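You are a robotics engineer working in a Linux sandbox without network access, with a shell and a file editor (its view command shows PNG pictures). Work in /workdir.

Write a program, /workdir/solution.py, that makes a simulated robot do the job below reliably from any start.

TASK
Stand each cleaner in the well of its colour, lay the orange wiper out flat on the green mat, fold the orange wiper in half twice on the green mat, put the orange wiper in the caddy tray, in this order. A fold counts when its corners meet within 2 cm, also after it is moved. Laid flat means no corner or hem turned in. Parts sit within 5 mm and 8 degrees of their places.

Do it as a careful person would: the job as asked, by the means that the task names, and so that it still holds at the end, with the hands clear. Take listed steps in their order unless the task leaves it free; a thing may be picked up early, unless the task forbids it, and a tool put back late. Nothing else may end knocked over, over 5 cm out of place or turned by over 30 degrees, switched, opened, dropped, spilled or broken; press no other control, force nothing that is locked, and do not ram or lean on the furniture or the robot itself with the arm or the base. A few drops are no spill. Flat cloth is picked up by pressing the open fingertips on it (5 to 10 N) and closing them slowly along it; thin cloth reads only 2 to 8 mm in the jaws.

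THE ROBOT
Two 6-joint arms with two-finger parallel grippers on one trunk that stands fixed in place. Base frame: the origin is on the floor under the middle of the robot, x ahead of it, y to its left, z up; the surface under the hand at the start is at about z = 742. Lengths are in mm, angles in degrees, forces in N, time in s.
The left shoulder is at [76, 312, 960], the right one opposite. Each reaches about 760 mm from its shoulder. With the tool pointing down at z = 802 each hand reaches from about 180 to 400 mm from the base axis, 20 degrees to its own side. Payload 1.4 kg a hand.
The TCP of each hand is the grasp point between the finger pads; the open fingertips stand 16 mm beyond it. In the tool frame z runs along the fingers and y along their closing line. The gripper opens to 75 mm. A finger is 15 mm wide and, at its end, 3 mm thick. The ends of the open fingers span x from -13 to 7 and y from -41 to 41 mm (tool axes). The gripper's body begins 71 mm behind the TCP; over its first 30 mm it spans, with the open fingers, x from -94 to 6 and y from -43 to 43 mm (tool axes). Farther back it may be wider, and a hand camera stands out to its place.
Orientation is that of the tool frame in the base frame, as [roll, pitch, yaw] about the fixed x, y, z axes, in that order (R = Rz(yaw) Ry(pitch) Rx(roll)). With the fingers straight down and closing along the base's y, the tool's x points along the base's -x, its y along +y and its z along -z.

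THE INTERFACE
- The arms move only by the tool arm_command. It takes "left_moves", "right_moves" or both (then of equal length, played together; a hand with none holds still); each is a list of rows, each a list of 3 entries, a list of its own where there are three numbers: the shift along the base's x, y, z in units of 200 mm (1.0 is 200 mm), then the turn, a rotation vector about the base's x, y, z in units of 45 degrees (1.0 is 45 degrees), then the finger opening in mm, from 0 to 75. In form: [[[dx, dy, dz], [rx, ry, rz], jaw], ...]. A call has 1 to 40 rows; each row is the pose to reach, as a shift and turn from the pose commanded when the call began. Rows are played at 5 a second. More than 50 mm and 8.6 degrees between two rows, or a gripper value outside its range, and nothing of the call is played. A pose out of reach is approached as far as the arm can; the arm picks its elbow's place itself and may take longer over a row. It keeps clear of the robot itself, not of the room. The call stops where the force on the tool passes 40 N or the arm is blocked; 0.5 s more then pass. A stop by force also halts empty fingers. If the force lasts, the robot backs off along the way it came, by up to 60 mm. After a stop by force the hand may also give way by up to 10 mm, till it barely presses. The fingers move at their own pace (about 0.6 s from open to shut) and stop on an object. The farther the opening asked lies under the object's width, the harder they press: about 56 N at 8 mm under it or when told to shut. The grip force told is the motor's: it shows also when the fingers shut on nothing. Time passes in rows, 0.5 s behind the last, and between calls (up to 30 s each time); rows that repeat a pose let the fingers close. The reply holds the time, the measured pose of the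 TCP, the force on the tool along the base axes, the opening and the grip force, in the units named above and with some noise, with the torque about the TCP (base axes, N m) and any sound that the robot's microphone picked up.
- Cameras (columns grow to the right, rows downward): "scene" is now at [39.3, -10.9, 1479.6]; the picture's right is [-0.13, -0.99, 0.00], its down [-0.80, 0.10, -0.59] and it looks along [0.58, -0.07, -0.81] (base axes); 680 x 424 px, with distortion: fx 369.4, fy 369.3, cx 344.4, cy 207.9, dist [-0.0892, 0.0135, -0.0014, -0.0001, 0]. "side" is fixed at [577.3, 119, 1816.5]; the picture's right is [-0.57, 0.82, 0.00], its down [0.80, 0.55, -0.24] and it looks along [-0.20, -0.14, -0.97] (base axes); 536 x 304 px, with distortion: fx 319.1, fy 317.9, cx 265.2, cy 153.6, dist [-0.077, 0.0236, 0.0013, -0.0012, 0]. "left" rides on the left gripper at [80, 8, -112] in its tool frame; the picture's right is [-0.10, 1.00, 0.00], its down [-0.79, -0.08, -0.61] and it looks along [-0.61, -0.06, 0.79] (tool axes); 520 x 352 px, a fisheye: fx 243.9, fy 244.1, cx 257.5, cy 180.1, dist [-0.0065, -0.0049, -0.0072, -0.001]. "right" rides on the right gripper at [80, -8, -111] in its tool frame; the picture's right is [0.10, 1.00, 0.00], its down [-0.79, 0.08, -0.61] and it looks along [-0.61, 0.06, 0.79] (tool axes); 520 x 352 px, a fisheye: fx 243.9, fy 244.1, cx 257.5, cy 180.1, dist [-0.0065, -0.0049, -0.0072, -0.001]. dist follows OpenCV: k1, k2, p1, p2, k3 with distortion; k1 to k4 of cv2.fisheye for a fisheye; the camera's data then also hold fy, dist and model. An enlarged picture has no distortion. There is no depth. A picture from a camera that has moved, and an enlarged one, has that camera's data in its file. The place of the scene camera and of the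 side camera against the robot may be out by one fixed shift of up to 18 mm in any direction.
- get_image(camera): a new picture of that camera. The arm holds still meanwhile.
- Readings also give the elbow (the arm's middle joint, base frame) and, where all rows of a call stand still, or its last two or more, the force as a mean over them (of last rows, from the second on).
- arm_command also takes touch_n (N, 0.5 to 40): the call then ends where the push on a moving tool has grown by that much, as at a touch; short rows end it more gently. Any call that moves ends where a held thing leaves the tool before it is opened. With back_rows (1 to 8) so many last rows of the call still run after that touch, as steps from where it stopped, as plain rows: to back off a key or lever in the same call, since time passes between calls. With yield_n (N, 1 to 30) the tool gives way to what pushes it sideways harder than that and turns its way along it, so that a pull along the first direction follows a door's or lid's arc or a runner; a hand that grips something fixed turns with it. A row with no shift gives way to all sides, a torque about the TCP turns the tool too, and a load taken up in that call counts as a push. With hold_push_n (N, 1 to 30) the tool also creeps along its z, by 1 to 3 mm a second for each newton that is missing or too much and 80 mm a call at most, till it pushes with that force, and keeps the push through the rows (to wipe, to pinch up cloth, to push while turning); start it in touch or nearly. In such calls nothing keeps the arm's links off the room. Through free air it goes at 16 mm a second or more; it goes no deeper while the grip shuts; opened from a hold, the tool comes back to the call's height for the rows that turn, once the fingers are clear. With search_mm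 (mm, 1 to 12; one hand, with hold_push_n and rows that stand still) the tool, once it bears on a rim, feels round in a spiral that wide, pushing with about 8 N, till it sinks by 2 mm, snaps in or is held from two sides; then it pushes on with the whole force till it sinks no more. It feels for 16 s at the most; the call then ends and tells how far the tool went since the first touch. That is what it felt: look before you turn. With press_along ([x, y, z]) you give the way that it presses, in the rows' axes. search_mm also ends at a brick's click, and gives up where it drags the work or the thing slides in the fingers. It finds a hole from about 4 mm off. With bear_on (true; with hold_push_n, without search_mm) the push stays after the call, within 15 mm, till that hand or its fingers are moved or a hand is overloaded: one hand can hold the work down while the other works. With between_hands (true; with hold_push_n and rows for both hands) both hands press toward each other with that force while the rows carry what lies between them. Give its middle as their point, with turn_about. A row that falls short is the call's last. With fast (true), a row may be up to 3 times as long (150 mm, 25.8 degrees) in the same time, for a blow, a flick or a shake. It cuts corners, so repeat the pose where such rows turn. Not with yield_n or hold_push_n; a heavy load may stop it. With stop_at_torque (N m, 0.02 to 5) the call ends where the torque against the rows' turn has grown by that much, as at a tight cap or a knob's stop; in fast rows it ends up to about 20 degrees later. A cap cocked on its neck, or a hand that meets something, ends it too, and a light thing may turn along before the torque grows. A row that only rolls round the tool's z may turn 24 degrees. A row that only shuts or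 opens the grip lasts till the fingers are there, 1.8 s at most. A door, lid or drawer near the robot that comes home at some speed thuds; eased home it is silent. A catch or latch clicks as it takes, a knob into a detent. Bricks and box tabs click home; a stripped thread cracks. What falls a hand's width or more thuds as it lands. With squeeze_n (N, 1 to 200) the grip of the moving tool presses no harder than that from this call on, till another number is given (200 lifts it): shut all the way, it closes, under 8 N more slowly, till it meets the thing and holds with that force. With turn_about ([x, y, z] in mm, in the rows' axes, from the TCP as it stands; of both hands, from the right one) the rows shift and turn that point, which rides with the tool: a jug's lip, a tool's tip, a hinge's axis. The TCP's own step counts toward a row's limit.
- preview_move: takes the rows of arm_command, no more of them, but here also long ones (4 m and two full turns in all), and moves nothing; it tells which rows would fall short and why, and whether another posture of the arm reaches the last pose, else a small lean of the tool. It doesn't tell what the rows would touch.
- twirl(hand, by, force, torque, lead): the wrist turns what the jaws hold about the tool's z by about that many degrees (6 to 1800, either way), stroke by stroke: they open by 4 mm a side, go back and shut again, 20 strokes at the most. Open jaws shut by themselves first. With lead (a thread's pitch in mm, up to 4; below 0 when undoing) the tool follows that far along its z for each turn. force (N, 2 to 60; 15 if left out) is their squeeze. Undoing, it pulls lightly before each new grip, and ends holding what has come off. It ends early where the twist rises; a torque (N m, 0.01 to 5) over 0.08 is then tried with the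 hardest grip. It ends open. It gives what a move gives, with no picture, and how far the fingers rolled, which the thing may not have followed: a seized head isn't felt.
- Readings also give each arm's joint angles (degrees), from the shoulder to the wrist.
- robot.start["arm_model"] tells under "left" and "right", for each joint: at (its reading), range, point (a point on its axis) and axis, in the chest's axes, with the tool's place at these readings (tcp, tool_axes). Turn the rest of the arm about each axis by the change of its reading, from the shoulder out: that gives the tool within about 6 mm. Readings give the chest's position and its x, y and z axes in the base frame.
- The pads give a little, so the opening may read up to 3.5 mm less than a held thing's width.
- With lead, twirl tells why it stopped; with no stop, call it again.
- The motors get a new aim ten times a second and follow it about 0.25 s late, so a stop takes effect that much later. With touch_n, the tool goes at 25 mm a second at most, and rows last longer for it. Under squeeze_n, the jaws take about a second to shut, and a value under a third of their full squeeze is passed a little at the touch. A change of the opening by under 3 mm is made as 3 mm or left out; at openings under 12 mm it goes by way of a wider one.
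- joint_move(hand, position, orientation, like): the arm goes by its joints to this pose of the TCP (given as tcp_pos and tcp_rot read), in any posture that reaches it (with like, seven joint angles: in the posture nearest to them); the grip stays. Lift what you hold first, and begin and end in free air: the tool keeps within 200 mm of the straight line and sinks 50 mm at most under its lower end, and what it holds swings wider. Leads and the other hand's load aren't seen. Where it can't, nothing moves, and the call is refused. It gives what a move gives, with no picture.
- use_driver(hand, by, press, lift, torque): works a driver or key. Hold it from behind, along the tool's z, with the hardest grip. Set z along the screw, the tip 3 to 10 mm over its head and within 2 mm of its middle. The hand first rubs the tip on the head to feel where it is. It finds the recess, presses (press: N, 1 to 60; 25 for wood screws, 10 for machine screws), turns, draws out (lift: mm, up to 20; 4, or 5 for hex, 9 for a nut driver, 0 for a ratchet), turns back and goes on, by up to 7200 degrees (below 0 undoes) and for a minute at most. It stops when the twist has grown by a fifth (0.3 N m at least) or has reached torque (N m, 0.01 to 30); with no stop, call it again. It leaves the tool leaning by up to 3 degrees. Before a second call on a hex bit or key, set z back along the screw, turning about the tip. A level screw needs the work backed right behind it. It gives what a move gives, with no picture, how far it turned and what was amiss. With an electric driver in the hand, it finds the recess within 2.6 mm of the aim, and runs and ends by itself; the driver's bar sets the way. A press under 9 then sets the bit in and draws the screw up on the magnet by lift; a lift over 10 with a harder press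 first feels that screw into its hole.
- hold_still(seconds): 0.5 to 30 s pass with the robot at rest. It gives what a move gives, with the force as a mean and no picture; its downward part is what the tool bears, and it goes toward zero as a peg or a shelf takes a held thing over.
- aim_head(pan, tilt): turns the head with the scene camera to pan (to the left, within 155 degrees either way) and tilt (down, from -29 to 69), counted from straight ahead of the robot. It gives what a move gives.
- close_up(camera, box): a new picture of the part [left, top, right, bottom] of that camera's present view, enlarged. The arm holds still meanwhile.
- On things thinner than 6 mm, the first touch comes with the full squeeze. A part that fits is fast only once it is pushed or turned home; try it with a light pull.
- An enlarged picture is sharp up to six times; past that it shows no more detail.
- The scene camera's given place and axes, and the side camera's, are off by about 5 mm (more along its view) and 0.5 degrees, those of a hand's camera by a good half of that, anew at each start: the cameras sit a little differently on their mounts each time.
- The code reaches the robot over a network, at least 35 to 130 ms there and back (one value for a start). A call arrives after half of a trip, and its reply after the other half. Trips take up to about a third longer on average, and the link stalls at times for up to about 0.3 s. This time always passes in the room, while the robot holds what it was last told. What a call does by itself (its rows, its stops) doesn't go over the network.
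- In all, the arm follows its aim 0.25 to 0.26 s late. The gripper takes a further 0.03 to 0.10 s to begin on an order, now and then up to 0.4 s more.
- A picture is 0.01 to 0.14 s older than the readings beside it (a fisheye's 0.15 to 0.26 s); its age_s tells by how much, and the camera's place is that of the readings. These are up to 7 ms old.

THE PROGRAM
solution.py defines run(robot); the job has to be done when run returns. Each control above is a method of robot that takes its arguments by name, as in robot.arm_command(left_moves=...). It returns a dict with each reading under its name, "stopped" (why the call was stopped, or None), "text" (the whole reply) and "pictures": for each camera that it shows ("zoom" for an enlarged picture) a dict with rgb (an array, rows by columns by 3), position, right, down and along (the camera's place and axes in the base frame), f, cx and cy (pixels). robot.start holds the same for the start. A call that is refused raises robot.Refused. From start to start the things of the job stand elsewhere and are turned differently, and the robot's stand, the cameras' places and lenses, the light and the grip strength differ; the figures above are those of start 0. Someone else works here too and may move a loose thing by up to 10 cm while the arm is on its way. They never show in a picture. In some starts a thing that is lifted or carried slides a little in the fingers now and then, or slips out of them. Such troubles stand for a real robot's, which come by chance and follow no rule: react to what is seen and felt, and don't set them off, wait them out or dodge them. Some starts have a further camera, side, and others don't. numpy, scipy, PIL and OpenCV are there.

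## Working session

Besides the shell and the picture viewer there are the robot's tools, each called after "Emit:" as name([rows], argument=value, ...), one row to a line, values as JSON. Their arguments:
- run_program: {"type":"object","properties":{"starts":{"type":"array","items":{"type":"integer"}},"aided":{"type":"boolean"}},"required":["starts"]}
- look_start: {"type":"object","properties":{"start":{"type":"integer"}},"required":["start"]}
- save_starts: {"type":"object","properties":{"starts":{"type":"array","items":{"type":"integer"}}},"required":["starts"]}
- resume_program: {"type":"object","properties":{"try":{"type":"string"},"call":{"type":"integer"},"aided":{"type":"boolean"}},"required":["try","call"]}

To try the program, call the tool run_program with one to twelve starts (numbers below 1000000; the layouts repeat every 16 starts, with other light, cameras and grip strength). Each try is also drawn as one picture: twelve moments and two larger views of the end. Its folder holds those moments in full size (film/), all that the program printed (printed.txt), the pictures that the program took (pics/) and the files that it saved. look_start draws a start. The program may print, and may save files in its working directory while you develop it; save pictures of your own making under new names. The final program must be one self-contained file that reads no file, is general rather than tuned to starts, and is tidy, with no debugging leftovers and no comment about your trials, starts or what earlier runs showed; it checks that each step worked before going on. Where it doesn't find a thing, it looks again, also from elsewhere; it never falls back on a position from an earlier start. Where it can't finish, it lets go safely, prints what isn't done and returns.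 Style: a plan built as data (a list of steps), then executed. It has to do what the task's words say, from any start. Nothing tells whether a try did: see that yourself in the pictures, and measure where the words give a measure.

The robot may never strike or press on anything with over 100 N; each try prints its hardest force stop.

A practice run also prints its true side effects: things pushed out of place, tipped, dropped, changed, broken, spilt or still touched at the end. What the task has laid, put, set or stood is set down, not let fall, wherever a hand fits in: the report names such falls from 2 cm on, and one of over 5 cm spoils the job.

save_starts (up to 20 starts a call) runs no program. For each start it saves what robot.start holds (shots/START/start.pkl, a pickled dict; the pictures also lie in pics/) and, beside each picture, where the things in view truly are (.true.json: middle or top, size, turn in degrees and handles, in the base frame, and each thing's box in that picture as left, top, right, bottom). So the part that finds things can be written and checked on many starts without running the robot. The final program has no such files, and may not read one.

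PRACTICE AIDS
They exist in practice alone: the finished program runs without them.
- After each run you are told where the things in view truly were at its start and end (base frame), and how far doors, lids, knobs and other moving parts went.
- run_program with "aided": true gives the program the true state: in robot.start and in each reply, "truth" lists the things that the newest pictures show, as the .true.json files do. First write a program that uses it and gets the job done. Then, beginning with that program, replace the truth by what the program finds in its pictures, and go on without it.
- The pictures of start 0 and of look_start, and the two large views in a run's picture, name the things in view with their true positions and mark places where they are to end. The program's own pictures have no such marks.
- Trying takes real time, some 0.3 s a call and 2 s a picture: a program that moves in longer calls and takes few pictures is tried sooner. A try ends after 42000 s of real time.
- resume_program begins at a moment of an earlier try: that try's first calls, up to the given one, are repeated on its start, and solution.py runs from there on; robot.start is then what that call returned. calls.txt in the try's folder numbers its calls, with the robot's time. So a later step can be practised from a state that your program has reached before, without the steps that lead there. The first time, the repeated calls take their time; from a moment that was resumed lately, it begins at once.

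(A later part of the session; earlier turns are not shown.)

```bash
cd /workdir; cat src/30_vision.py src/40_bench.py
```

```text
# ------------------------------------------------------------------- seeing

# Hue from, hue to, least saturation and least brightness.
COLOURS = {"mat": (80, 185, 0.12, 0.14), "orange": (15, 36, 0.5, 0.14), "red": (-15, 15, 0.6, 0.14),
           "blue": (195, 235, 0.45, 0.14), "green": (105, 160, 0.48, 0.14), "yellow": (35.5, 58, 0.52, 0.26)}


def hsv(rgb):
    shape = rgb.shape
    return cv2.cvtColor(np.float32(rgb).reshape(-1, 1, 3) / 255, cv2.COLOR_RGB2HSV).reshape(shape)


def coloured(rgb, colour):
    low, high, saturation, brightness = COLOURS[colour]
    hue, sat, value = np.moveaxis(hsv(rgb), -1, 0)
    return (abs(wrap(hue - (low + high) / 2)) < (high - low) / 2) & (sat > saturation) & (value > brightness)


def mask_of(picture, colour):
    smooth = cv2.GaussianBlur(np.float32(picture.rgb), (0, 0), 0.8)
    return ndimage.binary_opening(coloured(smooth, colour))


def largest(mask):
    labels, count = ndimage.label(mask)
    return labels == 1 + np.argmax(np.bincount(labels.ravel(), minlength=count + 2)[1:])


def outline(mask):
    contours = cv2.findContours(np.uint8(mask), cv2.RETR_EXTERNAL, cv2.CHAIN_APPROX_NONE)[0]
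    return max(contours, key=len)[:, 0].astype(float) if contours else np.zeros((0, 2))


def mat_border(picture):
    """Pixels on the line between the mat and the bare table."""
    border = outline(largest(mask_of(picture, "mat")))
    if len(border) < 100:
        return border[:0]
    normal = leftward(unit(np.roll(border, -3, axis=0) - np.roll(border, 3, axis=0)))
    across = border[:, None] + normal[:, None] * np.arange(-4, 4.1, 0.25)[:, None]
    rgb = sample(picture.rgb, across)
    grey = rgb.mean(axis=-1)
    dark, light = grey[:, :4].mean(axis=1), grey[:, -4:].mean(axis=1)
    good = (light > dark + 35) & (rgb[:, -1, 2] > 0.72 * light) & picture.inside(border, 5)
    share = np.clip((grey - dark[:, None]) / np.maximum(light - dark, 1)[:, None], 0, 1)
    return (border + normal * (4.125 - 0.25 * share.sum(axis=1))[:, None])[good]


def mat_misfit(origin, rays, centre, yaw):
    """By what angle, in mrad, each ray misses the border of the mat."""
    place = strike(origin, rays, MAT_Z)
    offset, axis = place - centre, toward(yaw)
    miss = np.maximum(abs(offset @ axis), abs(offset @ leftward(axis))) - MAT_SIZE / 2
    return 1000 * miss / length(at_height(place, MAT_Z) - origin)


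def robust_fit(misses, start, scales, prior=lambda x: (), weight=1.0):
    """Least squares in which misses beyond each of the scales in turn count less and less."""
    def residuals(x, scale):
        miss = misses(x)
        return vec(weight * scale * np.sign(miss) * np.sqrt(np.log1p((miss / scale) ** 2)), prior(x))

    for scale in scales:
        start = optimize.least_squares(residuals, start, args=(scale,), x_scale="jac", max_nfev=40).x
    return start


def finger_end(brightness, near):
    """The pixel place of the topmost point of the dark finger that ends near this pixel."""
    grid = near + np.stack(np.meshgrid(np.arange(-22, 22.1, 0.25), np.arange(-20, 32.1, 0.25)), axis=-1)
    patch = sample(brightness, grid)
    dark = np.percentile(patch, 6)
    finger = largest(patch < dark + 0.35 * (np.percentile(patch, 55) - dark))
    return grid[finger][:12].mean(axis=0)


# ---------------------------------------------------------------- the bench

class Bench:
    """What is known about the things on the table, and safe ways among them."""

    TILTS = [at_height(tilt * toward(way), 0) for tilt in (0, 5, 10, 15, 21, 28, 35, 42, 50, 58, 66, 75, 85)
             for way in np.arange(0, 360, 20 if tilt else 360)]
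    SWIVELS = np.outer((-70, -50, -35, -20, -10, 0, 10, 20, 35, 50, 70), UP)
    BENDS = (turn(TILTS)[:, None] @ turn(SWIVELS)).reshape(-1, 3, 3)
    BEND_TURNS = turn_between(np.eye(3), BENDS)
    BEND_COST = np.hypot(length(TILTS)[:, None], 1.3 * length(SWIVELS)).ravel()

    # Other people's things, from the middle of the mat: how far ahead and to the left, half the size, and the top.
    NEIGHBOURS = {"test box": (315, 890, (150, 400), 850), "contactor": (315, 960, (170, 400), 925),
                  "test chart": (350, 890, (110, 400), 1400), "shirts": (14, -800, (135, 405), 825)}

    def __init__(self, rig):
        self.rig = rig
        self.mat, self.mat_yaw, self.tray = None, 0.0, None
        self.things = dict(ROBOT_BODY)

    def on_mat(self, ahead, left):
        axis = toward(self.mat_yaw)
        return self.mat + np.multiply.outer(ahead, axis) + np.multiply.outer(left, leftward(axis))

    def obstacles(self, but=()):
        return [thing for name, thing in self.things.items() if name not in but]

    def cheapest(self, hand, poses, cost, body, walls=(), gap=12.0, after=None):
        """Of an array of poses, the one of least cost and risk that leaves a gap from body to everything, or None.

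        The gap has to be there also on the way from the pose before."""
        order, best = np.argsort(cost)[:np.isfinite(cost).sum()], (np.inf, None)
        for part in np.split(order, np.arange(8, len(order), 48)):
            if not len(part) or cost[part[0]] >= best[0]:
                break
            some = Pose(poses.pos[part], poses.rot[part])
            way = [some] if after is None else [between(after, some, share) for share in (0.3, 0.55, 0.8, 1)]
            arm = self.rig.arms[hand]
            clear = np.min([arm.clearance(pose, body, self.obstacles()) for pose in way], axis=0)
            least = np.min([clear, clearance(some, body[body[:, 2] < -35], [TABLE])]
                           + [arm.clearance(some, body, [wall]) for wall in walls], axis=0)
            total = np.where(least > gap, cost[part] + 1.5 * np.maximum(26 - clear, 0), np.inf)
            if total.min() < best[0]:
                best = total.min(), Pose(*(field[np.argmin(total)] for field in some))
        return best[1]

    def aloft(self, hand, tip, rot, room=9.0, walls=(), opening=20, after=None, stiffness=(0, 0, 0)):
        """A pose with the fingertips at a point, turned from rot, and from the pose before, as little as can be.

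        stiffness adds to the cost of turning about each of the tool's axes."""
        poses = tip_pose(tip, self.BENDS @ rot)
        cost = (self.BEND_COST + 15 * np.maximum(room - self.rig.arms[hand].room(poses), 0)
                + abs(self.BEND_TURNS @ rot) @ stiffness)
        if after is not None:
            cost = cost + 0.7 * length(turn_between(after.rot, poses.rot))
        cost[cost > cost.min() + 120] = np.inf
        choice = functools.partial(self.cheapest, hand, poses, cost, gripper_points(opening))
        pose = choice(walls, 12, after) or choice(walls, 4, after) or choice((), 4, after) or choice((), 8)
        if pose is None:
            raise Trouble(f"the {hand} hand has no room at {np.round(tip)}")
        return pose

    def risk(self, arm, poses, body, but):
        """How little room each of an array of poses leaves to the things on the table."""
        return np.maximum(28 - arm.clearance(poses, body, self.obstacles(but)), 0) ** 2

    def way_up(self, hand, pose, height, body, but):
        """The pose at a height to which a straight way from this pose is the safest, and its risk."""
        arm, rise = self.rig.arms[hand], height - tip_of(pose)[2]
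        if rise <= 0:
            return pose, 0.0
        shifts = at_height([back * toward(arm.bearing(pose.pos) + 180 + swerve) for swerve in (0, -45, 45)
                            for back in (0, 30, 60, 100, 140, 190, 240, -40, -80)], rise)
        ways = Pose(pose.pos + shifts[:, None] * np.linspace(0.125, 1, 8)[:, None], pose.rot)
        reached = arm.room(ways).min(axis=1) > min(arm.room(pose), 5) - 1
        if not reached.any():
            return self.aloft(hand, at_height(tip_of(pose), height), pose.rot, 4), 300.0
        risk = (self.risk(arm, Pose(ways.pos[reached], pose.rot), body, but).sum(axis=1)
                + 0.3 * length(shifts[reached, :2]))
        return shifted(pose, shifts[reached][np.argmin(risk)]), risk.min()

    def route(self, hand, goal, load=(), but=()):
        """Waypoints that lead up, across and down to the goal, clear of everything."""
        arm, now = self.rig.arms[hand], self.rig.pose(hand)
        body = np.vstack([gripper_points(60), *load])
        best = np.inf, None
        for height in range(820, 1011, 20):
            (first, up), (last, down) = (self.way_up(hand, pose, height, body, but) for pose in (now, goal))
            for draw in (0, 35, 70, 115, 170):
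                across = arm.swing_to(first, last, draw)
                way = stacked(across[:-1])
                lacks = np.maximum([30 - clearance(way, body, [TABLE]), 5 * (3 - arm.room(way))], 0) ** 2
                risk = 2 * (self.risk(arm, way, body, but).sum() + lacks.sum()) + up + down + height - 820 + draw / 2
                if risk < best[0]:
                    best = risk, [first] + across + [goal]
                if best[0] <= height - 800 + draw / 2:
                    break
            if best[0] <= height - 800:
                break
        return best[1]

    def travel(self, goals, jaws=None):
        """Bring the hands to their goals, one after the other."""
        rig = self.rig
        for hand, goal in goals.items():
            other, things = rig.pose(OTHER[hand]), self.things
            self.things = {**things, **dict(enumerate(rig.arms[OTHER[hand]].limbs(other))),
                           "other hand": Cloud(placed(other, gripper_points(rig.jaw[OTHER[hand]])))}
            route, self.things = self.route(hand, goal), things
            rig.move({hand: route}, jaws=jaws)

    def park(self, *hands):
        """Raise the hands and draw them aside, out of the scene camera's way."""
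        self.travel({hand: Pose(vec(300, 490 * SIDE[hand], 960), tool(0, 0)) for hand in hands})

    def find_mat(self):
        """Turn the head to the mat, find its place and level the scene camera on it."""
        rig = self.rig
        picture = Picture(rig.lenses["scene"])
        for pan in (None, 0, -35, 35):
            if pan is not None:
                rig.call("aim_head", pan=pan, tilt=58)
                picture = rig.look("scene")
            border = mat_border(picture)
            if len(border) > 100:
                break
        else:
            raise Trouble("the green mat is not to be seen")
        rough = np.median(picture.places(border, MAT_Z), axis=0)
        rig.call("aim_head", pan=float(heading(rough + [100, 100])), tilt=58)
        picture = rig.look("scene")
        rays = picture.rays(mat_border(picture))
        centre, _, yaw = cv2.minAreaRect(np.float32(strike(picture.pos, rays, MAT_Z)))

        def misses(x):
            return mat_misfit(picture.pos + UP * x[3], rays @ turn(vec(x[4:], 0)).T, x[:2], x[2])

        x = robust_fit(misses, vec(centre, wrap(yaw, 90), 0, 0, 0), (20, 1.5), lambda x: vec(x[3] / 30, x[4:] * 3))
        if np.median(abs(misses(x))) > 1.5:
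            raise Trouble("the green mat does not have the outline it should")
        self.mat, self.mat_yaw = x[:2], x[2]
        rig.scene_error = Pose(UP * x[3], turn(vec(x[4:], 0)))
        for name, (ahead, left, half, top) in self.NEIGHBOURS.items():
            self.things[name] = Block(self.on_mat(ahead, left), self.mat_yaw, half, TABLE_Z, top)

    def true_arm(self, hand):
        """Find how far a hand lies from its readings, by its camera's views of the mat and of its own fingers."""
        rig, arm, views, brightness = self.rig, self.rig.arms[hand], [], 0
        for swerve, lean, height in ((55, 25, 930), (35, -5, 990), (5, 32, 935), (-10, 0, 930),
                                     (-35, 25, 990), (-60, 0, 950)):
            azimuth = arm.bearing(self.mat) + swerve * SIDE[hand]
            back = min((height - 640) * np.tan(np.radians(lean + 24)) - 90, 160)
            spot = self.mat - back * toward(azimuth)
            spot[0] = np.clip(spot[0], 270 + lean, 450)
            self.travel({hand: self.aloft(hand, at_height(spot, height), tool(azimuth, lean))}, {hand: 75})
            picture = Picture(rig.call("get_image", camera=hand)["pictures"][hand])
            brightness = np.maximum(brightness, picture.rgb.max(axis=-1))
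            border = mat_border(picture)[::3]
            if len(border) > 40:
                views.append((rig.reading(hand), rig.mount(hand, picture), picture.rays(border) @ picture.rot))
        if len(views) < 3:
            raise Trouble(f"the {hand} hand's camera does not show the mat")
        picture.pos, picture.rot = mount = rig.mount(hand, picture)
        ends = np.array([vec(5, side * (rig.width(hand) / 2 + 2.5), 16) for side in (-1, 1)])
        seen = np.array([finger_end(brightness, near) for near in picture.pixels(ends)])
        KEEP('calib_' + hand, dict(views=views, brightness=brightness, picture=picture.__dict__, ends=ends, seen=seen, mat=self.mat, yaw=self.mat_yaw))

        def misses(x):
            arm.errors = Arm.USUAL_ERRORS + x * Arm.ERROR_SPREAD
            cameras = [(arm.camera(read, mount), rays) for read, mount, rays in views]
            return vec(*[mat_misfit(eye.pos, rays @ eye.rot.T, self.mat, self.mat_yaw) for eye, rays in cameras])

        def prior(x):
            errors = x * Arm.ERROR_SPREAD
            picture.pos, picture.rot = mount.pos + errors[14:], turn(errors[11:14]) @ mount.rot
            return vec(x, (picture.pixels(ends) - seen).ravel() / 0.7)

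        x = robust_fit(misses, np.zeros(len(Arm.ERROR_SPREAD)), (60, 15, 4), prior, weight=1 / 12)
        LOG(hand, len(views), 'errors', x, np.median(abs(misses(x))))
        if np.median(abs(misses(x))) > 4:
            raise Trouble(f"the {hand} hand's pictures do not agree with its readings")
        self.park(hand)
```

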